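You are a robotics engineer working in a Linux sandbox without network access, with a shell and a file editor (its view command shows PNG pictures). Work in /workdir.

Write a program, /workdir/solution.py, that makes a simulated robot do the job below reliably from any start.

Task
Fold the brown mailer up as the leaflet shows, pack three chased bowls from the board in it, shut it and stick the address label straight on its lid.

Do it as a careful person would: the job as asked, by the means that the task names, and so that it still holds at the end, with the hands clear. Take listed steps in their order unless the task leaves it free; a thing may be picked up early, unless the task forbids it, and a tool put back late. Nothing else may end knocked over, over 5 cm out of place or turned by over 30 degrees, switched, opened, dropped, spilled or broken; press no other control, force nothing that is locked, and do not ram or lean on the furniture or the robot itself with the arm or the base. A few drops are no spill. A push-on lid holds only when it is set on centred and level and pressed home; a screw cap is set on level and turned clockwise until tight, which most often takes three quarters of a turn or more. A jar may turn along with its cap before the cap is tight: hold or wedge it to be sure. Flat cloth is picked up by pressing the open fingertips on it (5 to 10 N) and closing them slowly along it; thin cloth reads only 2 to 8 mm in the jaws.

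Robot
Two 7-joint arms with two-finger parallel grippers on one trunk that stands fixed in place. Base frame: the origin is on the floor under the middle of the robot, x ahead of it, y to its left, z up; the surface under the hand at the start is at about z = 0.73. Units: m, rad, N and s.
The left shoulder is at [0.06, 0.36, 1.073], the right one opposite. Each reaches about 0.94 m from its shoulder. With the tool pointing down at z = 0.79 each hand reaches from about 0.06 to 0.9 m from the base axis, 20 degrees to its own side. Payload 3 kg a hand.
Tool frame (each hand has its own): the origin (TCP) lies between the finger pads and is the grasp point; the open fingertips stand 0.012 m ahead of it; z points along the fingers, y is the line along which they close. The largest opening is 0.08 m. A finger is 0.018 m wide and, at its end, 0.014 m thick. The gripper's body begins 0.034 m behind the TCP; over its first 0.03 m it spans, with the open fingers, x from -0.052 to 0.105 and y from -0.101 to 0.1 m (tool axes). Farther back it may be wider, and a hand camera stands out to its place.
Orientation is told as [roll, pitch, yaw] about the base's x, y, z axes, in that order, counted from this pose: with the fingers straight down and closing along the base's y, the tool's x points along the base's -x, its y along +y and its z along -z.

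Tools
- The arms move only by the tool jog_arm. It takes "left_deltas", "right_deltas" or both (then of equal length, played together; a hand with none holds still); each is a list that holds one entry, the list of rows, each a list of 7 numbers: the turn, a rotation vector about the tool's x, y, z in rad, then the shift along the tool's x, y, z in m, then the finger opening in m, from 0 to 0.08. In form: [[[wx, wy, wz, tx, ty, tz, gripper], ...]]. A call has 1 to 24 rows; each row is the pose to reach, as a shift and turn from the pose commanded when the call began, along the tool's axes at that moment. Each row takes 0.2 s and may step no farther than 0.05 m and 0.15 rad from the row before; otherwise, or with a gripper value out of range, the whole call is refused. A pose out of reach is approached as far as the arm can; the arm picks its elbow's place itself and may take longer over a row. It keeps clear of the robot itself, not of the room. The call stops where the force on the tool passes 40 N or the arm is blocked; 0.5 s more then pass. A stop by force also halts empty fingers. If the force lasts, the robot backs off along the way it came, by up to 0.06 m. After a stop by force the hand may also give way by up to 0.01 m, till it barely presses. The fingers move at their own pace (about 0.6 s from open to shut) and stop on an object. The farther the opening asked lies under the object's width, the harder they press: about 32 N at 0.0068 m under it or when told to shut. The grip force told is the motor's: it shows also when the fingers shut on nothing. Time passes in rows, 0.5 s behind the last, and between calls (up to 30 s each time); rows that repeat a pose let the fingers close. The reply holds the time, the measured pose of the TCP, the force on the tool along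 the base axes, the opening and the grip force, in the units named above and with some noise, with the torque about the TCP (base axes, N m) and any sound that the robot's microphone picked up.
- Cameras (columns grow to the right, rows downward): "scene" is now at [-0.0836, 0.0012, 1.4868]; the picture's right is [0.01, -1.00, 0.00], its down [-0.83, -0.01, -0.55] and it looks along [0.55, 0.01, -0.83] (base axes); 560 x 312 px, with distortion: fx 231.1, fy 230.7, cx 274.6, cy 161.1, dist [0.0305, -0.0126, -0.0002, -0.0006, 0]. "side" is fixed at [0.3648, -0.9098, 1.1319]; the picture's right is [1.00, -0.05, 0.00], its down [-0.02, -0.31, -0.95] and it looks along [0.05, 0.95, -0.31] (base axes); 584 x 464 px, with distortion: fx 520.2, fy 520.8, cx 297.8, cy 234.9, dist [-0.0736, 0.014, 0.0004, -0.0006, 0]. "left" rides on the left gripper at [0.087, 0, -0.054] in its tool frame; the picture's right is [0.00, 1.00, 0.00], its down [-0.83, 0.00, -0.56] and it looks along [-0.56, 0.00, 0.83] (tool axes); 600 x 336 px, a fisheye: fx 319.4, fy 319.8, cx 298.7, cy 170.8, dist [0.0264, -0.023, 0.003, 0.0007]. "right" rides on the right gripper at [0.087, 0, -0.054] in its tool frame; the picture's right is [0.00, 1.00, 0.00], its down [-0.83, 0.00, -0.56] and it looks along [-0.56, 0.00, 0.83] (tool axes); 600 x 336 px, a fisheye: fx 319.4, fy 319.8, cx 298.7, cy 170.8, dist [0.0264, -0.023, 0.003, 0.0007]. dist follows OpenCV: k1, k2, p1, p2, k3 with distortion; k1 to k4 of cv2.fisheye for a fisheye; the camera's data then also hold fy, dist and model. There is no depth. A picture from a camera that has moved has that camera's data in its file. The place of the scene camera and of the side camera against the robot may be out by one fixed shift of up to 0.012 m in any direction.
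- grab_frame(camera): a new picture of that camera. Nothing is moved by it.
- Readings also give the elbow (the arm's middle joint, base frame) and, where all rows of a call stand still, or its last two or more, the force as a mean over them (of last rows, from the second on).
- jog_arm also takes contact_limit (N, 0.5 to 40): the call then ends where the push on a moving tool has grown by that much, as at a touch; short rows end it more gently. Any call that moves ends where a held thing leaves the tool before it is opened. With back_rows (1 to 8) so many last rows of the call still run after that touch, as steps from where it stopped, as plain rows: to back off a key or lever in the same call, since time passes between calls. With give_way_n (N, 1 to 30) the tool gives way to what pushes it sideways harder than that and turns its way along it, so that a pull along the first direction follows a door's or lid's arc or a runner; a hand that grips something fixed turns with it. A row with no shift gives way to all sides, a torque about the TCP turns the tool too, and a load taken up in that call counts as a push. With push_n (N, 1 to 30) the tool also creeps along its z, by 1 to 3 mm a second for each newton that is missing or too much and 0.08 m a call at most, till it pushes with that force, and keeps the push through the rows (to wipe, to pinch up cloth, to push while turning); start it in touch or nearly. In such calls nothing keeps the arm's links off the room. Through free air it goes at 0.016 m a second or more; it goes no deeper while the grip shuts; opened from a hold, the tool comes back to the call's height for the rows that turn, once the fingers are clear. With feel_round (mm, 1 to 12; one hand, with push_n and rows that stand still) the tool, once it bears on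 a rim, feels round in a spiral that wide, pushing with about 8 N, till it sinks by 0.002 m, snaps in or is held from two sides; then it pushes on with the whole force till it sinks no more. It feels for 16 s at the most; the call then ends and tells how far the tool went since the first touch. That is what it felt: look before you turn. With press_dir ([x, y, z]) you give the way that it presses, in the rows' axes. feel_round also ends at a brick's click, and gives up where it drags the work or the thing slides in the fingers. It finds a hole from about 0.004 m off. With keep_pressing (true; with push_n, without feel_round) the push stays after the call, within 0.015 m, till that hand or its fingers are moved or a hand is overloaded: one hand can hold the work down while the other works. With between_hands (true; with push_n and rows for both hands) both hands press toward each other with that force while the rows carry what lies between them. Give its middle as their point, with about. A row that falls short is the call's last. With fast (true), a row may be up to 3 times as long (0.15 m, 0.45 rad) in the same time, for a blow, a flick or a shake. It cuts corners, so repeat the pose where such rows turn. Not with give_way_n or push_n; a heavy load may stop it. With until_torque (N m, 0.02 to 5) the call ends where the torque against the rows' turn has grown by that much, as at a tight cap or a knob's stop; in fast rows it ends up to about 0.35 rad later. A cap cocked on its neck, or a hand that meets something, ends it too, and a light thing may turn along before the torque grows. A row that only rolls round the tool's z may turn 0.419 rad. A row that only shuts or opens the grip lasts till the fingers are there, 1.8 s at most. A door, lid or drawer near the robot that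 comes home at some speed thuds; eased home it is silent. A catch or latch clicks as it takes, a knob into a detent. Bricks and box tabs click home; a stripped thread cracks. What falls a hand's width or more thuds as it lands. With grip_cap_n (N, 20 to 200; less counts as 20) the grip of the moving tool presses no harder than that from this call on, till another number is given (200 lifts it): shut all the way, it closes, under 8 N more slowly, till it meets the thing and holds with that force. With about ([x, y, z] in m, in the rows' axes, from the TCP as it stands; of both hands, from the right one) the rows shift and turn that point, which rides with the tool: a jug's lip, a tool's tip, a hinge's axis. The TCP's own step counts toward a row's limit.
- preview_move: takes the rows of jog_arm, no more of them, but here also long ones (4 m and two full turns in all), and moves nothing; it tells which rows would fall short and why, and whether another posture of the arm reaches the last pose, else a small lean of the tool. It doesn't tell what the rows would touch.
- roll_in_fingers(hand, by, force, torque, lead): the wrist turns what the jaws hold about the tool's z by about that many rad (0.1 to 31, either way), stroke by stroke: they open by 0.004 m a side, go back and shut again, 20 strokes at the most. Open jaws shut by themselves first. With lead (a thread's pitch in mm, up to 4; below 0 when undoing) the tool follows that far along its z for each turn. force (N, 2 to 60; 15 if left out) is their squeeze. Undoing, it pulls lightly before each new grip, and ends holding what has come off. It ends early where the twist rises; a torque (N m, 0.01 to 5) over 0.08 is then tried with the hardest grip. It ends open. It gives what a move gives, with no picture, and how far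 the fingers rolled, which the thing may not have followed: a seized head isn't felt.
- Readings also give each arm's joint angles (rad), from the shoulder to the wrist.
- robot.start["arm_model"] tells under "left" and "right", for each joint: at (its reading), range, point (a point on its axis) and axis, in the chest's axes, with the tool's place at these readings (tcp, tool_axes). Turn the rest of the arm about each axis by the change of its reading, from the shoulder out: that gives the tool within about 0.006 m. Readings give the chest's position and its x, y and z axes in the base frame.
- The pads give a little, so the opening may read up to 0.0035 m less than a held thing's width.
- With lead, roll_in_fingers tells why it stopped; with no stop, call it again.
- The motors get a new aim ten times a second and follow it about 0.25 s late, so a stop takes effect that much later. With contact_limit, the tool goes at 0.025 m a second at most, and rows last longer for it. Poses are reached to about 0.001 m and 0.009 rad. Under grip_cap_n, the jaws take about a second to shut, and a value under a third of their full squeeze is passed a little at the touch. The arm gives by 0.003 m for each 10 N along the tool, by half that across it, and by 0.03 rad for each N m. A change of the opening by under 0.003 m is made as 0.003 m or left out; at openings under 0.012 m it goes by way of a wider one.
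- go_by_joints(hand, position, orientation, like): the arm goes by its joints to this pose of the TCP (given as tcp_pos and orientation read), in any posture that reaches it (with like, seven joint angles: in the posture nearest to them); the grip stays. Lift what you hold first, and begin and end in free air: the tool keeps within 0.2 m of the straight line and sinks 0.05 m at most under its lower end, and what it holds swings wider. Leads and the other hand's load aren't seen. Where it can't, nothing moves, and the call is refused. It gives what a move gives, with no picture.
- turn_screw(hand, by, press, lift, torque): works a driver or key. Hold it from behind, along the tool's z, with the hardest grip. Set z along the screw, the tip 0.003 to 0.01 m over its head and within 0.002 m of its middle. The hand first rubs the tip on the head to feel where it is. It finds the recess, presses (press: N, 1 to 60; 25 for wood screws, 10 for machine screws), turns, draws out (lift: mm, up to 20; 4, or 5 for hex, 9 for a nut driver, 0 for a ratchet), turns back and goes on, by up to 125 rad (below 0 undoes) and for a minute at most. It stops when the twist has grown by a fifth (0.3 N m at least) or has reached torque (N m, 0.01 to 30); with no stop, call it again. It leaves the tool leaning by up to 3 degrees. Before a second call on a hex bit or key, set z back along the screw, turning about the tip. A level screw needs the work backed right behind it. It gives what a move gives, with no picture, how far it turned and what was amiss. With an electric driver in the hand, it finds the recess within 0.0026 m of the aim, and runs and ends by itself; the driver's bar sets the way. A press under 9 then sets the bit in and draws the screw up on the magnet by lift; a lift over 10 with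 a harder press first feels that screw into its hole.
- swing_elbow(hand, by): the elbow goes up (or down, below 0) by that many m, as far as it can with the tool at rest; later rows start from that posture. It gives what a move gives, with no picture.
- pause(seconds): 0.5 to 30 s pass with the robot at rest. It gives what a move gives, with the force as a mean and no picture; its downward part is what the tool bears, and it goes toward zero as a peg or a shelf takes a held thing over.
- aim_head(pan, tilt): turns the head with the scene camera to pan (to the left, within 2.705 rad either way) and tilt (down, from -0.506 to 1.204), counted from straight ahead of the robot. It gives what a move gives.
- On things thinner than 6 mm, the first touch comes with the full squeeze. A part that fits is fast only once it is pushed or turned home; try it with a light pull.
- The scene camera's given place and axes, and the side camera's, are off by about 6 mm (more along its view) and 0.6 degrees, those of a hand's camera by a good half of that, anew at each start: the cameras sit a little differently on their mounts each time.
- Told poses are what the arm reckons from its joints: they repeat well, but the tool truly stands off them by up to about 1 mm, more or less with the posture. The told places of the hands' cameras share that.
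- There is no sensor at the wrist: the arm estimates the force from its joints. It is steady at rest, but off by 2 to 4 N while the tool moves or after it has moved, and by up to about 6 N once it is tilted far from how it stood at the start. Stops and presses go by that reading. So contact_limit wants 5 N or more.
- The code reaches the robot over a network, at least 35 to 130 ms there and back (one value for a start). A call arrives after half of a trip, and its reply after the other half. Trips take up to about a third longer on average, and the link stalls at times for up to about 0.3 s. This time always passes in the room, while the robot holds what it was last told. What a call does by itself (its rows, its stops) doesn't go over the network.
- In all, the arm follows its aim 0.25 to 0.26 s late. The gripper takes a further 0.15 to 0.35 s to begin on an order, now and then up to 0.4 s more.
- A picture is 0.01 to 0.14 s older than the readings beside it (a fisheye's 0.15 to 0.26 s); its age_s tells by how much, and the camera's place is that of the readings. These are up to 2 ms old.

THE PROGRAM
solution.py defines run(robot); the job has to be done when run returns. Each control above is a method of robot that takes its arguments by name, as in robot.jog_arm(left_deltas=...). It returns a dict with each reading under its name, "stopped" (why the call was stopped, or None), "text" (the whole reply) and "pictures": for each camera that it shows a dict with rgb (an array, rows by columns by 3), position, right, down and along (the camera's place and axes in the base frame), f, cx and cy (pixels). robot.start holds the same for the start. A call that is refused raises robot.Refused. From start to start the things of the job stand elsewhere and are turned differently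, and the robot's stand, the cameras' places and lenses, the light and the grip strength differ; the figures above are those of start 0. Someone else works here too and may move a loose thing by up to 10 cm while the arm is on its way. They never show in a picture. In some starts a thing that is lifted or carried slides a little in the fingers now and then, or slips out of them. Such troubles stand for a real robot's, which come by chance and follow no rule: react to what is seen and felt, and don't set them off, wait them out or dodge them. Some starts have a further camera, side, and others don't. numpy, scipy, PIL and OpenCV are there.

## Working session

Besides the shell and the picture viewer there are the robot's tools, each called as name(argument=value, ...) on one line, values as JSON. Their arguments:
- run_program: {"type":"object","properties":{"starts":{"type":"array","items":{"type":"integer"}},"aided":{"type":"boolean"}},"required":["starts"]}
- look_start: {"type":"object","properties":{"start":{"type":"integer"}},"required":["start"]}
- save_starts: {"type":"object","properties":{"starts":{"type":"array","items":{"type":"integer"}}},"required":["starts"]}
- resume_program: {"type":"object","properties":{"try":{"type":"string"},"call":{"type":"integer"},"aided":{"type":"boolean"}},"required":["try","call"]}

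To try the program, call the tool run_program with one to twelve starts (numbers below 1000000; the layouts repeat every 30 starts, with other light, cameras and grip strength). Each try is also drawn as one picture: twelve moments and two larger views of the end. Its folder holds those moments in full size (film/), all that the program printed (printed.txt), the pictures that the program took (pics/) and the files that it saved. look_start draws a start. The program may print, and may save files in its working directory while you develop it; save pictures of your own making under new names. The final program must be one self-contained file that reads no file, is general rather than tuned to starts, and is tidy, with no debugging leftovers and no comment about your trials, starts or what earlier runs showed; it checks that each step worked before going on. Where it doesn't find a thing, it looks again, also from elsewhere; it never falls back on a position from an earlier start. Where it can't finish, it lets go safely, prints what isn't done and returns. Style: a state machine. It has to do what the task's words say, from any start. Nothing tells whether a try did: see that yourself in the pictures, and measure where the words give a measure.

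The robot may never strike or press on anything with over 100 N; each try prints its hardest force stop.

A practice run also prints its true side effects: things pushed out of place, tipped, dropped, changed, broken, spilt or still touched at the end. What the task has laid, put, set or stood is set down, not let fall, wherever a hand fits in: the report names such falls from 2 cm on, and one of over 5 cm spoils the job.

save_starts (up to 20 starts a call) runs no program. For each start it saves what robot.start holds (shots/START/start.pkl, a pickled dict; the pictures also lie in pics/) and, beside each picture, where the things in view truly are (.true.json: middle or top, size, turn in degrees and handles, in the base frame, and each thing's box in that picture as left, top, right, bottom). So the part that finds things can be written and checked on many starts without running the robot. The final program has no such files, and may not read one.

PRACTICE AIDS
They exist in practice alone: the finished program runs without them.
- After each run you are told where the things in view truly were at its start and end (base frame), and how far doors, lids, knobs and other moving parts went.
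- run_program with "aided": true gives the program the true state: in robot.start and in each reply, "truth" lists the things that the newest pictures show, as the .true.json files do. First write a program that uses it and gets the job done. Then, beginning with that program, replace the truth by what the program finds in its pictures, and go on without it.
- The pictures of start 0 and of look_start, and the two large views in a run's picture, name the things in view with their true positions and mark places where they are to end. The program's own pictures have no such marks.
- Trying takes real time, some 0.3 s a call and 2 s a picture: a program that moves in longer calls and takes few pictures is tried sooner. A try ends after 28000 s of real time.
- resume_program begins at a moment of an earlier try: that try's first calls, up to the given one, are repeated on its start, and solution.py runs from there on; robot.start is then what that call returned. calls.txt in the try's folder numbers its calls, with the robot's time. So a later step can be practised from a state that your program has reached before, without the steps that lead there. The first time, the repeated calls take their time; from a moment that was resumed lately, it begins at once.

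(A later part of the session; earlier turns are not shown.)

View /workdir/v/ends.png

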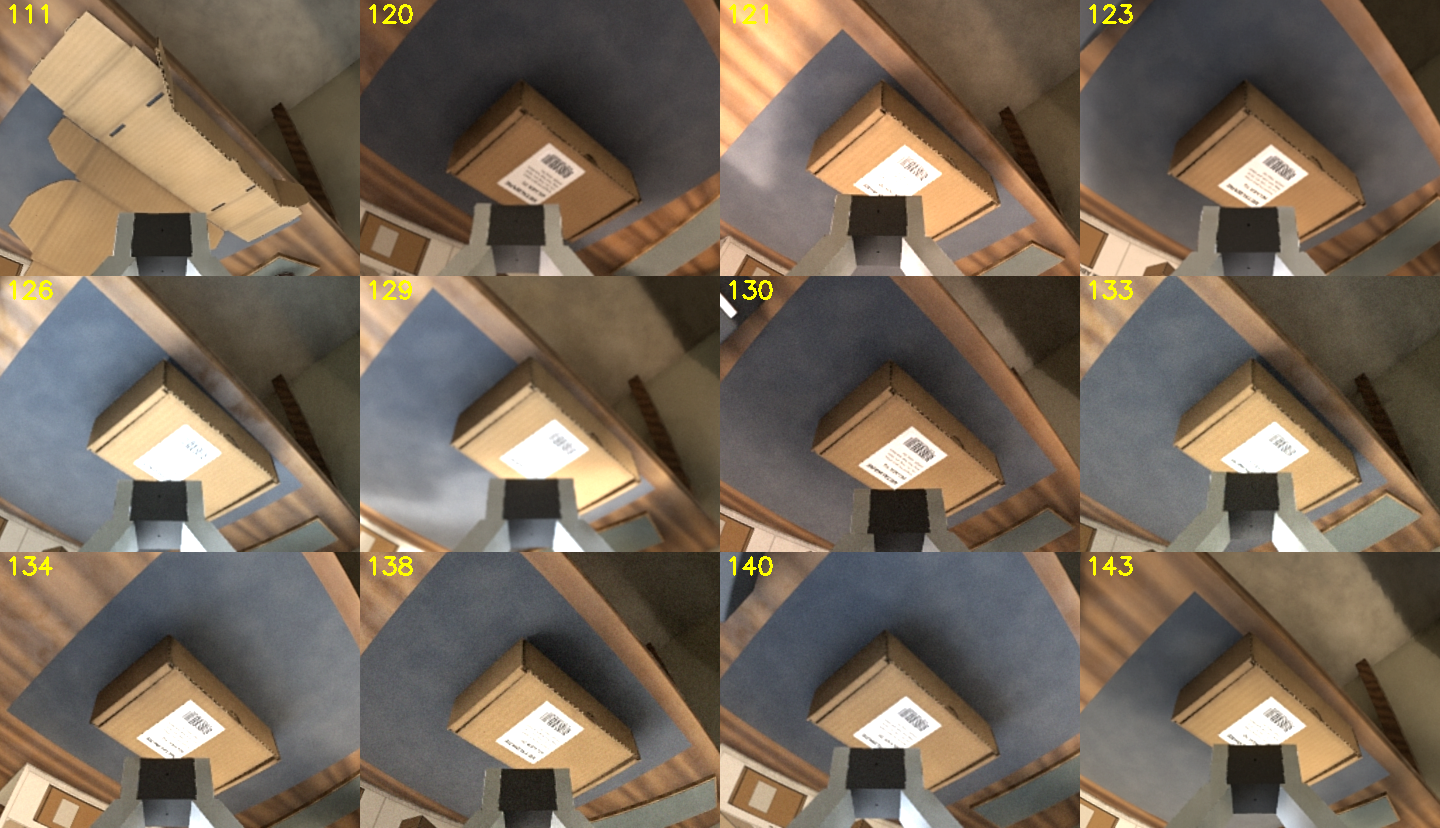

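```bash
cd /workdir && dev/final && python3 -c "import solution" && cp solution.py dev/final_v2.py && wc solution.py && diff dev/final_v1.py dev/final_v2.py; cat dev/final
```

```text
 1935 11069 93537 solution.py
1341c1341,1342
<         if np.linalg.norm(self.berth.p - self.box.p) > 20 or abs(yaw_of(self.box)) > 6:
---
>         astray = self.berth.inverse() @ self.box
>         if np.linalg.norm(astray.p) > 20 or abs(yaw_of(astray)) > 6:
1481c1482
<         self.angles["back"] = 54
---
>         self.angles["back"] = 45
1486c1487
<         """The left hand pins the flat side meanwhile, which for that has to lie wholly on the table."""
---
>         """The left hand pins the flat side meanwhile, so that side is first swung wholly onto the table."""
1490,1491c1491,1493
<         if self.box((-215, -HALF_DEPTH, 0))[1] < self.scene.edge:
<             self.move_to(self.station(self.depth(72, 100), 232, 232, 220))
---
>         overhang = self.scene.edge - self.box((-200, -HALF_DEPTH, 0))[1]
>         if overhang > -2:
>             self.move_to(self.box @ flat(0, 0, -np.degrees((overhang + 12) / 200)))
1494c1496
<         self.pin(LEFT, holder, 50)
---
>         self.pin(LEFT, holder, 50, 10)
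#!/bin/bash
cd /workdir; cat src/a_geo.py src/b_arms.py src/c_moves.py src/d_layout.py src/d_view.py src/d_scene.py src/e_job.py > solution.py; python3 -c "import ast;ast.parse(open('solution.py').read())"
```

run_program(starts=[141,159,122,124,131,132,136,139,144,148,149,171])

```text
start 141: the program ran to its end; ended at 1099 s after 570 calls; force stops 0; side effects: none; picture: runs/119_start141/film.png
truly, at the start (base frame, m): brown mailer middle [0.616, 0.13, 0.731], turned -79.0 degrees; chased bowl middle [0.662, 0.46, 0.751], turned -77.0 degrees; brown mailer inside top [0.62, 0.131, 0.733], turned -79.0 degrees; chased bowl middle [0.755, 0.482, 0.751], turned -77.0 degrees; chased bowl middle [0.847, 0.503, 0.751], turned -77.0 degrees; address label middle [0.7, -0.219, 0.805], turned -83.0 degrees; brown mailer right inner wall middle [0.653, -0.055, 0.731], turned to 0.0 degrees (shut 90.0, open 0.0); brown mailer right wall top middle [0.647, -0.026, 0.731], turned to 0.0 degrees (shut 90.0, open 0.0); brown mailer right outer wall middle [0.641, 0.003, 0.731], turned to -0.0 degrees (shut 90.0, open 0.0); brown mailer right back ear middle [0.723, 0.024, 0.731], turned to 0.0 degrees (shut 90.0, open 0.0); brown mailer right front ear middle [0.558, -0.009, 0.731], turned to -0.0 degrees (shut 90.0, open 0.0); brown mailer left inner wall middle [0.579, 0.316, 0.731], turned to 0.0 degrees (shut 90.0, open 0.0); label feeder middle [0.743, -0.214, 0.767], turned -83.0 degrees; brown mailer left wall top middle [0.585, 0.287, 0.731], turned to 0.0 degrees (shut 90.0, open 0.0); brown mailer right lid wing middle [0.806, 0.055, 0.731], turned to 0.0 degrees (shut 90.0, open 0.0); brown mailer left front ear middle [0.509,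 0.237, 0.731], turned to -0.0 degrees (shut 90.0, open 0.0)
truly, at the end (base frame, m): brown mailer middle [0.595, 0.063, 0.731], turned -90.0 degrees; chased bowl middle [0.62, 0.015, 0.744], turned -65.0 degrees; brown mailer inside top [0.599, 0.063, 0.733], turned -90.0 degrees; chased bowl middle [0.62, 0.114, 0.744], turned -89.0 degrees; chased bowl middle [0.584, 0.067, 0.744], turned -77.0 degrees; address label middle [0.592, 0.04, 0.784], turned -89.0 degrees; brown mailer left wall top middle [0.594, 0.163, 0.785], turned to 82.5 degrees (shut 90.0, open 0.0); brown mailer right wall top middle [0.596, -0.037, 0.785], turned to 86.2 degrees (shut 90.0, open 0.0); brown mailer left front ear middle [0.561, 0.163, 0.757], turned to 89.5 degrees (shut 90.0, open 0.0); brown mailer right front ear middle [0.562, -0.037, 0.757], turned to 89.5 degrees (shut 90.0, open 0.0); brown mailer left lid wing middle [0.594, 0.156, 0.763], turned to 88.8 degrees (shut 90.0, open 0.0); brown mailer right lid wing middle [0.595, -0.029, 0.763], turned to 89.0 degrees (shut 90.0, open 0.0); brown mailer left outer wall middle [0.594, 0.167, 0.758], turned to 89.5 degrees (shut 90.0, open 0.0); brown mailer left inner wall middle [0.594, 0.16, 0.759], turned to 96.7 degrees (shut 90.0, open 0.0); brown mailer right outer wall middle [0.596, -0.04, 0.758], turned to 89.5 degrees (shut 90.0, open 0.0); brown mailer right inner wall middle [0.596, -0.033, 0.759], turned to 93.0 degrees (shut 90.0, open 0.0)
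truly, parts that move: brown mailer right inner wall turns from 90 (shut) to 0 (open) degrees: 0 at the start, 0 to 107.3 on the way, 93 at the end; brown mailer right wall top turns from 90 (shut) to 0 (open) degrees: 0 at the start, 0 to 99.3 on the way, 86.2 at the end; brown mailer right outer wall turns from 90 (shut) to 0 (open) degrees: -0 at the start, -0 to 90.5 on the way, 89.5 at the end; brown mailer right back ear turns from 90 (shut) to 0 (open) degrees: 0 at the start, -27.8 to 134.5 on the way, 89.5 at the end; brown mailer right front ear turns from 90 (shut) to 0 (open) degrees: -0 at the start, -39.4 to 144.9 on the way, 89.5 at the end; brown mailer left inner wall turns from 90 (shut) to 0 (open) degrees: 0 at the start, 0 to 110.4 on the way, 96.7 at the end; brown mailer left wall top turns from 90 (shut) to 0 (open) degrees: 0 at the start, -0.1 to 99 on the way, 82.5 at the end; brown mailer right lid wing turns from 90 (shut) to 0 (open) degrees: 0 at the start, 0 to 154.2 on the way, 89 at the end
find the things, attempt 1
lift the front wall, attempt 1
crease the front wall, attempt 1
start the back crease, attempt 1
lift the back wall, attempt 1
crease the back wall, attempt 1
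fold the left ears in, attempt 1
raise the left side, attempt 1
roll the left side in, attempt 1
fold the right ears in, attempt 1
raise the right side, attempt 1
roll the right side in, attempt 1
pack the bowls, attempt 1
fold the tuck flap, attempt 1
fold the left wing, attempt 1
fold the right wing, attempt 1
bend the lid forward, attempt 1
shut the lid, attempt 1
stick the label on, attempt 1

start 159: the program ran to its end; ended at 792 s after 432 calls; force stops 0; side effects: chased bowl was let fall 3 cm into its place; picture: runs/119_start159/film.png
truly, at the start (base frame, m): brown mailer middle [0.589, -0.006, 0.731], turned -111.0 degrees; chased bowl middle [0.603, 0.317, 0.751], turned -102.0 degrees; brown mailer inside top [0.593, -0.007, 0.733], turned -111.0 degrees; chased bowl middle [0.789, 0.278, 0.751], turned -102.0 degrees; chased bowl middle [0.696, 0.298, 0.751], turned -102.0 degrees; address label middle [0.67, -0.384, 0.805], turned -113.0 degrees; brown mailer right inner wall middle [0.521, -0.183, 0.731], turned to 0.0 degrees (shut 90.0, open 0.0); brown mailer right wall top middle [0.532, -0.155, 0.731], turned to 0.0 degrees (shut 90.0, open 0.0); brown mailer right outer wall middle [0.543, -0.127, 0.731], turned to -0.0 degrees (shut 90.0, open 0.0); brown mailer right front ear middle [0.465, -0.093, 0.731], turned to -0.0 degrees (shut 90.0, open 0.0); brown mailer right back ear middle [0.623, -0.153, 0.731], turned to 0.0 degrees (shut 90.0, open 0.0); brown mailer left front ear middle [0.555, 0.142, 0.731], turned to -0.0 degrees (shut 90.0, open 0.0); brown mailer right lid wing middle [0.709, -0.171, 0.731], turned to 0.0 degrees (shut 90.0, open 0.0); brown mailer front wall middle [0.509, 0.024,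 0.731], turned to 0.0 degrees (shut 90.0, open 0.0); brown mailer back wall middle [0.669, -0.036, 0.731], turned to -0.0 degrees (shut 90.0, open 0.0); brown mailer left inner wall middle [0.656, 0.171, 0.731], turned to 0.0 degrees (shut 90.0, open 0.0)
truly, at the end (base frame, m): brown mailer middle [0.531, -0.002, 0.731], turned -90.0 degrees; chased bowl middle [0.542, 0.321, 0.749], turned -105.0 degrees; brown mailer inside top [0.535, -0.002, 0.733], turned -90.0 degrees; chased bowl middle [0.556, -0.049, 0.744], turned -92.0 degrees; chased bowl middle [0.556, 0.047, 0.744], turned -116.0 degrees; address label middle [0.67, -0.384, 0.805], turned -113.0 degrees; brown mailer left lid wing middle [0.59, 0.11, 0.844], turned to 0.2 degrees (shut 90.0, open 0.0); brown mailer right lid wing middle [0.591, -0.113, 0.844], turned to -0.5 degrees (shut 90.0, open 0.0); brown mailer left wall top middle [0.53, 0.099, 0.785], turned to 85.1 degrees (shut 90.0, open 0.0); brown mailer right wall top middle [0.531, -0.102, 0.785], turned to 80.5 degrees (shut 90.0, open 0.0); brown mailer tuck flap middle [0.591, -0.001, 0.922], turned to -0.1 degrees (shut 90.0, open 0.0); brown mailer left front ear middle [0.497, 0.098, 0.757], turned to 89.5 degrees (shut 90.0, open 0.0); brown mailer right front ear middle [0.497, -0.102, 0.757], turned to 89.5 degrees (shut 90.0, open 0.0); brown mailer left outer wall middle [0.53, 0.102, 0.758], turned to 89.5 degrees (shut 90.0, open 0.0); brown mailer right outer wall middle [0.531, -0.105, 0.758], turned to 89.5 degrees (shut 90.0, open 0.0); brown mailer left inner wall middle [0.53, 0.095, 0.759], turned to 94.1 degrees (shut 90.0, open 0.0)
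truly, parts that move: brown mailer right inner wall turns from 90 (shut) to 0 (open) degrees: 0 at the start, 0 to 106.3 on the way, 98.6 at the end; brown mailer right wall top turns from 90 (shut) to 0 (open) degrees: 0 at the start, 0 to 99.2 on the way, 80.5 at the end; brown mailer right outer wall turns from 90 (shut) to 0 (open) degrees: -0 at the start, -0 to 90.5 on the way, 89.5 at the end; brown mailer right front ear turns from 90 (shut) to 0 (open) degrees: -0 at the start, -65.7 to 142.8 on the way, 89.5 at the end; brown mailer right back ear turns from 90 (shut) to 0 (open) degrees: 0 at the start, -29.7 to 135.2 on the way, 89.5 at the end; brown mailer left front ear turns from 90 (shut) to 0 (open) degrees: -0 at the start, -65.7 to 143.2 on the way, 89.5 at the end; brown mailer right lid wing turns from 90 (shut) to 0 (open) degrees: 0 at the start, -0.5 to 0.6 on the way, -0.5 at the end; brown mailer front wall turns from 90 (shut) to 0 (open) degrees: 0 at the start, -0.1 to 158.7 on the way, 89.2 at the end
find the things, attempt 1
lift the front wall, attempt 1
crease the front wall, attempt 1
start the back crease, attempt 1
lift the back wall, attempt 1
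crease the back wall, attempt 1
fold the left ears in, attempt 1
raise the left side, attempt 1
roll the left side in, attempt 1
fold the right ears in, attempt 1
raise the right side, attempt 1
roll the right side in, attempt 1
pack the bowls, attempt 1
Trouble: what was held has slipped out of the fingers
pack the bowls, attempt 2
Trouble: out of reach, approached as far as the arm can: row 1 (row 1: the arm is stretched; short by 0.04 m and 0.052 rad)
pack the bowls, attempt 3
Trouble: out of reach, approached as far as the arm can: row 1 (row 1: the arm is stretched; short by 0.04 m and 0.052 rad)
Not done: pack the bowls; fold the tuck flap; fold the left wing; fold the right wing; bend the lid forward; shut the lid; stick the label on

start 122: the program ran to its end; ended at 1106 s after 577 calls; force stops 1, the hardest at 40 N; side effects: none; picture: runs/119_start122/film.png
truly, at the start (base frame, m): brown mailer middle [0.479, 0.116, 0.731], turned -129.0 degrees; chased bowl middle [0.565, 0.424, 0.751], turned -100.0 degrees; brown mailer inside top [0.482, 0.114, 0.733], turned -129.0 degrees; chased bowl middle [0.659, 0.408, 0.751], turned -100.0 degrees; chased bowl middle [0.472, 0.44, 0.751], turned -100.0 degrees; address label middle [0.434, -0.315, 0.805], turned -58.0 degrees; brown mailer right lid wing middle [0.543, -0.077, 0.731], turned to 0.0 degrees (shut 90.0, open 0.0); brown mailer right back ear middle [0.466, -0.035, 0.731], turned to 0.0 degrees (shut 90.0, open 0.0); brown mailer lid middle [0.611, 0.011, 0.731], turned to -0.0 degrees (shut 90.0, open 0.0); brown mailer back wall middle [0.546, 0.063, 0.731], turned to -0.0 degrees (shut 90.0, open 0.0); brown mailer right outer wall middle [0.398, 0.015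, 0.731], turned to -0.0 degrees (shut 90.0, open 0.0); brown mailer tuck flap middle [0.674, -0.039, 0.731], turned to -0.0 degrees (shut 90.0, open 0.0); brown mailer right wall top middle [0.379, -0.009, 0.731], turned to 0.0 degrees (shut 90.0, open 0.0); brown mailer right inner wall middle [0.361, -0.032, 0.731], turned to 0.0 degrees (shut 90.0, open 0.0); label feeder middle [0.47, -0.292, 0.767], turned -58.0 degrees; brown mailer left lid wing middle [0.682, 0.097, 0.731], turned to 0.0 degrees (shut 90.0, open 0.0)
truly, at the end (base frame, m): brown mailer middle [0.514, 0.029, 0.731], turned -89.0 degrees; chased bowl middle [0.539, -0.016, 0.744], turned -91.0 degrees; brown mailer inside top [0.518, 0.029, 0.733], turned -89.0 degrees; chased bowl middle [0.542, 0.082, 0.744], turned -115.0 degrees; chased bowl middle [0.504, 0.034, 0.744], turned -101.0 degrees; address label middle [0.512, 0.006, 0.784], turned -89.0 degrees; brown mailer left wall top middle [0.513, 0.129, 0.785], turned to 83.6 degrees (shut 90.0, open 0.0); brown mailer right wall top middle [0.516, -0.071, 0.785], turned to 84.2 degrees (shut 90.0, open 0.0); brown mailer left front ear middle [0.48, 0.129, 0.757], turned to 89.5 degrees (shut 90.0, open 0.0); brown mailer right front ear middle [0.483, -0.071, 0.757], turned to 89.5 degrees (shut 90.0, open 0.0); brown mailer left lid wing middle [0.513, 0.122, 0.763], turned to 88.8 degrees (shut 90.0, open 0.0); brown mailer left outer wall middle [0.513, 0.133, 0.758], turned to 89.5 degrees (shut 90.0, open 0.0); brown mailer right lid wing middle [0.516, -0.063, 0.763], turned to 89.1 degrees (shut 90.0, open 0.0); brown mailer left inner wall middle [0.513, 0.126, 0.759], turned to 95.6 degrees (shut 90.0, open 0.0); brown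 mailer right outer wall middle [0.516, -0.074, 0.758], turned to 89.5 degrees (shut 90.0, open 0.0); brown mailer right inner wall middle [0.516, -0.067, 0.759], turned to 95.0 degrees (shut 90.0, open 0.0)
truly, parts that move: brown mailer right lid wing turns from 90 (shut) to 0 (open) degrees: 0 at the start, 0 to 153.5 on the way, 89.1 at the end; brown mailer right back ear turns from 90 (shut) to 0 (open) degrees: 0 at the start, -34.7 to 137.1 on the way, 89.5 at the end; brown mailer lid turns from 90 (shut) to 0 (open) degrees: -0 at the start, -1.4 to 91.5 on the way, 91.5 at the end; brown mailer back wall turns from 90 (shut) to 0 (open) degrees: -0 at the start, -0 to 150 on the way, 90.8 at the end; brown mailer right outer wall turns from 90 (shut) to 0 (open) degrees: -0 at the start, -0 to 90.5 on the way, 89.5 at the end; brown mailer tuck flap turns from 90 (shut) to 0 (open) degrees: -0 at the start, -1.5 to 127.6 on the way, 88 at the end; brown mailer right wall top turns from 90 (shut) to 0 (open) degrees: 0 at the start, 0 to 99.1 on the way, 84.2 at the end; brown mailer right inner wall turns from 90 (shut) to 0 (open) degrees: 0 at the start, 0 to 105.1 on the way, 95 at the end
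find the things, attempt 1
lift the front wall, attempt 1
crease the front wall, attempt 1
start the back crease, attempt 1
lift the back wall, attempt 1
crease the back wall, attempt 1
fold the left ears in, attempt 1
raise the left side, attempt 1
roll the left side in, attempt 1
fold the right ears in, attempt 1
raise the right side, attempt 1
roll the right side in, attempt 1
pack the bowls, attempt 1
fold the tuck flap, attempt 1
fold the left wing, attempt 1
fold the right wing, attempt 1
bend the lid forward, attempt 1
shut the lid, attempt 1
stick the label on, attempt 1

start 124: the program ran to its end; ended at 1098 s after 575 calls; force stops 0; side effects: none; picture: runs/119_start124/film.png
truly, at the start (base frame, m): brown mailer middle [0.437, 0.07, 0.731], turned -102.0 degrees; chased bowl middle [0.623, 0.318, 0.751], turned -115.0 degrees; brown mailer inside top [0.441, 0.069, 0.733], turned -102.0 degrees; chased bowl middle [0.537, 0.357, 0.751], turned -115.0 degrees; chased bowl middle [0.451, 0.397, 0.751], turned -115.0 degrees; address label middle [0.492, -0.383, 0.805], turned -80.0 degrees; board middle [0.537, 0.357, 0.735], turned -115.0 degrees; leaflet middle [0.869, -0.059, 0.863], turned -84.0 degrees; brown mailer left inner wall middle [0.476, 0.255, 0.731], turned to 0.0 degrees (shut 90.0, open 0.0); brown mailer right lid wing middle [0.581, -0.075, 0.731], turned to 0.0 degrees (shut 90.0, open 0.0); brown mailer left wall top middle [0.47, 0.226, 0.731], turned to 0.0 degrees (shut 90.0, open 0.0); brown mailer tuck flap middle [0.681, 0.018, 0.731], turned to -0.0 degrees (shut 90.0, open 0.0); brown mailer lid middle [0.603, 0.035, 0.731], turned to -0.0 degrees (shut 90.0, open 0.0); brown mailer left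 outer wall middle [0.464, 0.197, 0.731], turned to -0.0 degrees (shut 90.0, open 0.0); brown mailer left front ear middle [0.381, 0.21, 0.731], turned to -0.0 degrees (shut 90.0, open 0.0); brown mailer right back ear middle [0.493, -0.071, 0.731], turned to 0.0 degrees (shut 90.0, open 0.0)
truly, at the end (base frame, m): brown mailer middle [0.507, 0.004, 0.731], turned -88.0 degrees; chased bowl middle [0.533, -0.038, 0.744], turned -104.0 degrees; brown mailer inside top [0.511, 0.004, 0.733], turned -88.0 degrees; chased bowl middle [0.529, 0.053, 0.744], turned -123.0 degrees; chased bowl middle [0.498, 0.005, 0.744], turned -113.0 degrees; address label middle [0.505, -0.02, 0.784], turned -88.0 degrees; brown mailer left wall top middle [0.503, 0.104, 0.785], turned to 87.4 degrees (shut 90.0, open 0.0); brown mailer right wall top middle [0.511, -0.097, 0.785], turned to 86.0 degrees (shut 90.0, open 0.0); brown mailer left front ear middle [0.47, 0.102, 0.757], turned to 89.5 degrees (shut 90.0, open 0.0); brown mailer right front ear middle [0.478, -0.098, 0.757], turned to 89.5 degrees (shut 90.0, open 0.0); brown mailer left lid wing middle [0.503, 0.096, 0.763], turned to 88.8 degrees (shut 90.0, open 0.0); brown mailer left outer wall middle [0.503, 0.107, 0.758], turned to 89.5 degrees (shut 90.0, open 0.0); brown mailer left inner wall middle [0.503, 0.1, 0.759], turned to 91.8 degrees (shut 90.0, open 0.0); brown mailer right lid wing middle [0.511, -0.089, 0.763], turned to 88.8 degrees (shut 90.0, open 0.0); brown mailer right outer wall middle [0.511, -0.1, 0.758], turned to 89.5 degrees (shut 90.0, open 0.0); brown mailer right inner wall middle [0.511, -0.093, 0.759], turned to 93.2 degrees (shut 90.0, open 0.0)
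truly, parts that move: brown mailer left inner wall turns from 90 (shut) to 0 (open) degrees: 0 at the start, 0 to 110.8 on the way, 91.8 at the end; brown mailer right lid wing turns from 90 (shut) to 0 (open) degrees: 0 at the start, 0 to 153 on the way, 88.8 at the end; brown mailer left wall top turns from 90 (shut) to 0 (open) degrees: 0 at the start, -0.1 to 99.1 on the way, 87.4 at the end; brown mailer tuck flap turns from 90 (shut) to 0 (open) degrees: -0 at the start, -1.7 to 125.8 on the way, 88 at the end; brown mailer lid turns from 90 (shut) to 0 (open) degrees: -0 at the start, -1.4 to 91.5 on the way, 91.5 at the end; brown mailer left outer wall turns from 90 (shut) to 0 (open) degrees: -0 at the start, -0.1 to 90.5 on the way, 89.5 at the end; brown mailer left front ear turns from 90 (shut) to 0 (open) degrees: -0 at the start, -48 to 144.9 on the way, 89.5 at the end; brown mailer right back ear turns from 90 (shut) to 0 (open) degrees: 0 at the start, -34.1 to 135.4 on the way, 89.5 at the end
find the things, attempt 1
lift the front wall, attempt 1
crease the front wall, attempt 1
start the back crease, attempt 1
lift the back wall, attempt 1
crease the back wall, attempt 1
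fold the left ears in, attempt 1
raise the left side, attempt 1
roll the left side in, attempt 1
fold the right ears in, attempt 1
raise the right side, attempt 1
roll the right side in, attempt 1
pack the bowls, attempt 1
fold the tuck flap, attempt 1
fold the left wing, attempt 1
fold the right wing, attempt 1
bend the lid forward, attempt 1
shut the lid, attempt 1
stick the label on, attempt 1

start 131: the program ran to its end; ended at 1096 s after 581 calls; force stops 0; side effects: none; picture: runs/119_start131/film.png
truly, at the start (base frame, m): brown mailer middle [0.426, 0.01, 0.731], turned -104.0 degrees; chased bowl middle [0.593, 0.42, 0.751], turned -82.0 degrees; brown mailer inside top [0.43, 0.009, 0.733], turned -104.0 degrees; chased bowl middle [0.499, 0.407, 0.751], turned -82.0 degrees; chased bowl middle [0.404, 0.395, 0.751], turned -82.0 degrees; address label middle [0.477, -0.327, 0.805], turned -123.0 degrees; board middle [0.499, 0.407, 0.735], turned -82.0 degrees; brown mailer right lid wing middle [0.566, -0.138, 0.731], turned to 0.0 degrees (shut 90.0, open 0.0); brown mailer lid middle [0.591, -0.029, 0.731], turned to -0.0 degrees (shut 90.0, open 0.0); brown mailer right back ear middle [0.478, -0.132, 0.731], turned to 0.0 degrees (shut 90.0, open 0.0); brown mailer back wall middle [0.509, -0.01, 0.731], turned to -0.0 degrees (shut 90.0, open 0.0); brown mailer tuck flap middle [0.669, -0.048, 0.731], turned to -0.0 degrees (shut 90.0, open 0.0); brown mailer right outer wall middle [0.396, -0.116, 0.731], turned to -0.0 degrees (shut 90.0, open 0.0); brown mailer right wall top middle [0.389, -0.145, 0.731], turned to 0.0 degrees (shut 90.0, open 0.0); brown mailer left lid wing middle [0.619, 0.078, 0.731],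 turned to 0.0 degrees (shut 90.0, open 0.0); brown mailer right inner wall middle [0.382, -0.173, 0.731], turned to 0.0 degrees (shut 90.0, open 0.0)
truly, at the end (base frame, m): brown mailer middle [0.51, 0.002, 0.731], turned -89.0 degrees; chased bowl middle [0.535, -0.047, 0.744], turned -67.0 degrees; brown mailer inside top [0.514, 0.002, 0.733], turned -89.0 degrees; chased bowl middle [0.501, 0.005, 0.744], turned -69.0 degrees; chased bowl middle [0.538, 0.052, 0.744], turned -94.0 degrees; address label middle [0.503, -0.022, 0.784], turned -89.0 degrees; brown mailer left wall top middle [0.508, 0.102, 0.785], turned to 85.4 degrees (shut 90.0, open 0.0); brown mailer right wall top middle [0.513, -0.098, 0.785], turned to 88.5 degrees (shut 90.0, open 0.0); brown mailer left front ear middle [0.474, 0.101, 0.757], turned to 89.5 degrees (shut 90.0, open 0.0); brown mailer right front ear middle [0.479, -0.099, 0.757], turned to 89.5 degrees (shut 90.0, open 0.0); brown mailer left lid wing middle [0.508, 0.094, 0.763], turned to 88.8 degrees (shut 90.0, open 0.0); brown mailer left outer wall middle [0.508, 0.106, 0.758], turned to 89.5 degrees (shut 90.0, open 0.0); brown mailer left inner wall middle [0.508, 0.098, 0.759], turned to 93.8 degrees (shut 90.0, open 0.0); brown mailer right lid wing middle [0.512, -0.09, 0.763], turned to 88.8 degrees (shut 90.0, open 0.0); brown mailer right outer wall middle [0.513, -0.101, 0.758], turned to 89.5 degrees (shut 90.0, open 0.0); brown mailer right inner wall middle [0.513, -0.094, 0.759], turned to 90.7 degrees (shut 90.0, open 0.0)
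truly, parts that move: brown mailer right lid wing turns from 90 (shut) to 0 (open) degrees: 0 at the start, -0.1 to 153.9 on the way, 88.8 at the end; brown mailer lid turns from 90 (shut) to 0 (open) degrees: -0 at the start, -1.5 to 91.5 on the way, 91.5 at the end; brown mailer right back ear turns from 90 (shut) to 0 (open) degrees: 0 at the start, -34.9 to 137.3 on the way, 89.5 at the end; brown mailer back wall turns from 90 (shut) to 0 (open) degrees: -0 at the start, -0 to 150 on the way, 90.8 at the end; brown mailer tuck flap turns from 90 (shut) to 0 (open) degrees: -0 at the start, -0.8 to 128.5 on the way, 88 at the end; brown mailer right outer wall turns from 90 (shut) to 0 (open) degrees: -0 at the start, -0 to 90.5 on the way, 89.5 at the end; brown mailer right wall top turns from 90 (shut) to 0 (open) degrees: 0 at the start, 0 to 99.3 on the way, 88.5 at the end; brown mailer left lid wing turns from 90 (shut) to 0 (open) degrees: 0 at the start, 0 to 154.2 on the way, 88.8 at the end
find the things, attempt 1
lift the front wall, attempt 1
crease the front wall, attempt 1
start the back crease, attempt 1
lift the back wall, attempt 1
crease the back wall, attempt 1
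fold the left ears in, attempt 1
raise the left side, attempt 1
roll the left side in, attempt 1
fold the right ears in, attempt 1
raise the right side, attempt 1
roll the right side in, attempt 1
pack the bowls, attempt 1
Trouble: what was held has slipped out of the fingers
pack the bowls, attempt 2
fold the tuck flap, attempt 1
fold the left wing, attempt 1
fold the right wing, attempt 1
bend the lid forward, attempt 1
shut the lid, attempt 1
stick the label on, attempt 1

start 132: the program ran to its end; ended at 1071 s after 553 calls; force stops 0; side effects: none; picture: runs/119_start132/film.png
truly, at the start (base frame, m): brown mailer middle [0.571, 0.064, 0.731], turned -93.0 degrees; chased bowl middle [0.545, 0.367, 0.751], turned -65.0 degrees; brown mailer inside top [0.575, 0.063, 0.733], turned -93.0 degrees; chased bowl middle [0.717, 0.448, 0.751], turned -65.0 degrees; chased bowl middle [0.631, 0.407, 0.751], turned -65.0 degrees; address label middle [0.573, -0.291, 0.805], turned -74.0 degrees; brown mailer left front ear middle [0.493, 0.194, 0.731], turned to -0.0 degrees (shut 90.0, open 0.0); brown mailer left inner wall middle [0.581, 0.253, 0.731], turned to 0.0 degrees (shut 90.0, open 0.0); brown mailer left wall top middle [0.579, 0.223, 0.731], turned to 0.0 degrees (shut 90.0, open 0.0); brown mailer left outer wall middle [0.578, 0.194, 0.731], turned to -0.0 degrees (shut 90.0, open 0.0); brown mailer right back ear middle [0.648, -0.066, 0.731], turned to 0.0 degrees (shut 90.0, open 0.0); brown mailer right outer wall middle [0.564, -0.066, 0.731], turned to -0.0 degrees (shut 90.0, open 0.0); board middle [0.631, 0.407, 0.735], turned -65.0 degrees; brown mailer right wall top middle [0.562, -0.096, 0.731], turned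 to 0.0 degrees (shut 90.0, open 0.0); brown mailer back wall middle [0.656, 0.059, 0.731], turned to -0.0 degrees (shut 90.0, open 0.0); brown mailer front wall middle [0.486, 0.068, 0.731], turned to 0.0 degrees (shut 90.0, open 0.0)
truly, at the end (base frame, m): brown mailer middle [0.509, 0.011, 0.731], turned -89.0 degrees; chased bowl middle [0.535, -0.034, 0.744], turned -54.0 degrees; brown mailer inside top [0.513, 0.011, 0.733], turned -89.0 degrees; chased bowl middle [0.535, 0.063, 0.744], turned -80.0 degrees; chased bowl middle [0.498, 0.011, 0.744], turned -65.0 degrees; address label middle [0.507, -0.013, 0.784], turned -90.0 degrees; brown mailer left wall top middle [0.507, 0.111, 0.785], turned to 83.7 degrees (shut 90.0, open 0.0); brown mailer right wall top middle [0.51, -0.09, 0.785], turned to 88.0 degrees (shut 90.0, open 0.0); brown mailer left front ear middle [0.474, 0.11, 0.757], turned to 89.5 degrees (shut 90.0, open 0.0); brown mailer right front ear middle [0.477, -0.09, 0.757], turned to 89.5 degrees (shut 90.0, open 0.0); brown mailer left lid wing middle [0.508, 0.103, 0.763], turned to 88.8 degrees (shut 90.0, open 0.0); brown mailer left outer wall middle [0.507, 0.114, 0.758], turned to 89.5 degrees (shut 90.0, open 0.0); brown mailer left inner wall middle [0.508, 0.107, 0.759], turned to 95.4 degrees (shut 90.0, open 0.0); brown mailer right lid wing middle [0.51, -0.082, 0.763], turned to 89.3 degrees (shut 90.0, open 0.0); brown mailer right outer wall middle [0.51, -0.093, 0.758], turned to 89.5 degrees (shut 90.0, open 0.0); brown mailer right inner wall middle [0.51, -0.086, 0.759], turned to 91.2 degrees (shut 90.0, open 0.0)
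truly, parts that move: brown mailer left front ear turns from 90 (shut) to 0 (open) degrees: -0 at the start, -54 to 144.5 on the way, 89.5 at the end; brown mailer left inner wall turns from 90 (shut) to 0 (open) degrees: 0 at the start, 0 to 111.3 on the way, 95.4 at the end; brown mailer left wall top turns from 90 (shut) to 0 (open) degrees: 0 at the start, -0.1 to 98.7 on the way, 83.7 at the end; brown mailer left outer wall turns from 90 (shut) to 0 (open) degrees: -0 at the start, -0 to 90.5 on the way, 89.5 at the end; brown mailer right back ear turns from 90 (shut) to 0 (open) degrees: 0 at the start, -31.1 to 137.3 on the way, 89.5 at the end; brown mailer right outer wall turns from 90 (shut) to 0 (open) degrees: -0 at the start, -0 to 90.5 on the way, 89.5 at the end; brown mailer right wall top turns from 90 (shut) to 0 (open) degrees: 0 at the start, 0 to 99.3 on the way, 88 at the end; brown mailer back wall turns from 90 (shut) to 0 (open) degrees: -0 at the start, -0 to 149 on the way, 90.8 at the end
find the things, attempt 1
lift the front wall, attempt 1
crease the front wall, attempt 1
start the back crease, attempt 1
lift the back wall, attempt 1
crease the back wall, attempt 1
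fold the left ears in, attempt 1
raise the left side, attempt 1
roll the left side in, attempt 1
fold the right ears in, attempt 1
raise the right side, attempt 1
roll the right side in, attempt 1
pack the bowls, attempt 1
fold the tuck flap, attempt 1
fold the left wing, attempt 1
fold the right wing, attempt 1
bend the lid forward, attempt 1
shut the lid, attempt 1
stick the label on, attempt 1

start 136: the program ran to its end; ended at 1107 s after 587 calls; force stops 1, the hardest at 40 N; side effects: none; picture: runs/119_start136/film.png
truly, at the start (base frame, m): brown mailer middle [0.549, 0.056, 0.731], turned -89.0 degrees; chased bowl middle [0.645, 0.397, 0.751], turned -71.0 degrees; brown mailer inside top [0.553, 0.057, 0.733], turned -89.0 degrees; chased bowl middle [0.555, 0.366, 0.751], turned -71.0 degrees; chased bowl middle [0.735, 0.429, 0.751], turned -71.0 degrees; address label middle [0.514, -0.275, 0.805], turned -115.0 degrees; brown mailer right back ear middle [0.635, -0.068, 0.731], turned to 0.0 degrees (shut 90.0, open 0.0); brown mailer right wall top middle [0.551, -0.103, 0.731], turned to 0.0 degrees (shut 90.0, open 0.0); brown mailer right inner wall middle [0.551, -0.133, 0.731], turned to 0.0 degrees (shut 90.0, open 0.0); brown mailer right outer wall middle [0.55, -0.074, 0.731], turned to -0.0 degrees (shut 90.0, open 0.0); brown mailer right lid wing middle [0.721, -0.053, 0.731], turned to 0.0 degrees (shut 90.0, open 0.0); label feeder middle [0.553, -0.293, 0.767], turned -115.0 degrees; brown mailer back wall middle [0.634, 0.058, 0.731], turned to -0.0 degrees (shut 90.0, open 0.0); brown mailer right front ear middle [0.466, -0.07, 0.731], turned to -0.0 degrees (shut 90.0, open 0.0); brown mailer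 left front ear middle [0.463, 0.181, 0.731], turned to -0.0 degrees (shut 90.0, open 0.0); brown mailer lid middle [0.718, 0.059, 0.731], turned to -0.0 degrees (shut 90.0, open 0.0)
truly, at the end (base frame, m): brown mailer middle [0.511, 0.027, 0.731], turned -88.0 degrees; chased bowl middle [0.506, 0.031, 0.744], turned -73.0 degrees; brown mailer inside top [0.515, 0.027, 0.733], turned -88.0 degrees; chased bowl middle [0.537, -0.017, 0.744], turned -58.0 degrees; chased bowl middle [0.534, 0.078, 0.744], turned -85.0 degrees; address label middle [0.507, 0.004, 0.784], turned -87.0 degrees; brown mailer left wall top middle [0.507, 0.127, 0.785], turned to 87.1 degrees (shut 90.0, open 0.0); brown mailer right wall top middle [0.514, -0.073, 0.785], turned to 86.0 degrees (shut 90.0, open 0.0); brown mailer left front ear middle [0.474, 0.126, 0.757], turned to 89.5 degrees (shut 90.0, open 0.0); brown mailer right front ear middle [0.481, -0.075, 0.757], turned to 89.5 degrees (shut 90.0, open 0.0); brown mailer left lid wing middle [0.508, 0.119, 0.763], turned to 88.8 degrees (shut 90.0, open 0.0); brown mailer left outer wall middle [0.507, 0.13, 0.758], turned to 89.5 degrees (shut 90.0, open 0.0); brown mailer left inner wall middle [0.507, 0.123, 0.759], turned to 92.2 degrees (shut 90.0, open 0.0); brown mailer right lid wing middle [0.514, -0.066, 0.763], turned to 88.8 degrees (shut 90.0, open 0.0); brown mailer right outer wall middle [0.514, -0.077, 0.758], turned to 89.5 degrees (shut 90.0, open 0.0); brown mailer right inner wall middle [0.514, -0.07, 0.759], turned to 93.2 degrees (shut 90.0, open 0.0)
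truly, parts that move: brown mailer right back ear turns from 90 (shut) to 0 (open) degrees: 0 at the start, -29.2 to 138.5 on the way, 89.5 at the end; brown mailer right wall top turns from 90 (shut) to 0 (open) degrees: 0 at the start, 0 to 99.2 on the way, 86 at the end; brown mailer right inner wall turns from 90 (shut) to 0 (open) degrees: 0 at the start, 0 to 108.3 on the way, 93.2 at the end; brown mailer right outer wall turns from 90 (shut) to 0 (open) degrees: -0 at the start, -0 to 90.5 on the way, 89.5 at the end; brown mailer right lid wing turns from 90 (shut) to 0 (open) degrees: 0 at the start, -0.3 to 153 on the way, 88.8 at the end; brown mailer back wall turns from 90 (shut) to 0 (open) degrees: -0 at the start, -0 to 148.5 on the way, 90.8 at the end; brown mailer right front ear turns from 90 (shut) to 0 (open) degrees: -0 at the start, -58.2 to 145.3 on the way, 89.5 at the end; brown mailer left front ear turns from 90 (shut) to 0 (open) degrees: -0 at the start, -58.2 to 145.2 on the way, 89.5 at the end
find the things, attempt 1
lift the front wall, attempt 1
crease the front wall, attempt 1
start the back crease, attempt 1
lift the back wall, attempt 1
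crease the back wall, attempt 1
fold the left ears in, attempt 1
raise the left side, attempt 1
roll the left side in, attempt 1
fold the right ears in, attempt 1
raise the right side, attempt 1
roll the right side in, attempt 1
pack the bowls, attempt 1
Trouble: what was held has slipped out of the fingers
pack the bowls, attempt 2
fold the tuck flap, attempt 1
fold the left wing, attempt 1
fold the right wing, attempt 1
bend the lid forward, attempt 1
shut the lid, attempt 1
stick the label on, attempt 1

start 139: the program ran to its end; ended at 1076 s after 560 calls; force stops 0; side effects: none; picture: runs/119_start139/film.png
truly, at the start (base frame, m): brown mailer middle [0.546, 0.001, 0.731], turned -90.0 degrees; chased bowl middle [0.619, 0.349, 0.751], turned -71.0 degrees; brown mailer inside top [0.55, 0.001, 0.733], turned -90.0 degrees; chased bowl middle [0.529, 0.318, 0.751], turned -71.0 degrees; chased bowl middle [0.709, 0.38, 0.751], turned -71.0 degrees; address label middle [0.528, -0.323, 0.805], turned -92.0 degrees; board middle [0.619, 0.349, 0.735], turned -71.0 degrees; brown mailer front wall middle [0.461, 0.001, 0.731], turned to 0.0 degrees (shut 90.0, open 0.0); brown mailer right front ear middle [0.462, -0.125, 0.731], turned to -0.0 degrees (shut 90.0, open 0.0); brown mailer right outer wall middle [0.546, -0.129, 0.731], turned to -0.0 degrees (shut 90.0, open 0.0); brown mailer left inner wall middle [0.546, 0.19, 0.731], turned to 0.0 degrees (shut 90.0, open 0.0); brown mailer right wall top middle [0.546, -0.159, 0.731], turned to 0.0 degrees (shut 90.0, open 0.0); brown mailer right inner wall middle [0.546, -0.189, 0.731], turned to 0.0 degrees (shut 90.0, open 0.0); brown mailer left front ear middle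 [0.462, 0.126, 0.731], turned to -0.0 degrees (shut 90.0, open 0.0); brown mailer left wall top middle [0.546, 0.16, 0.731], turned to 0.0 degrees (shut 90.0, open 0.0); brown mailer right back ear middle [0.63, -0.125, 0.731], turned to 0.0 degrees (shut 90.0, open 0.0)
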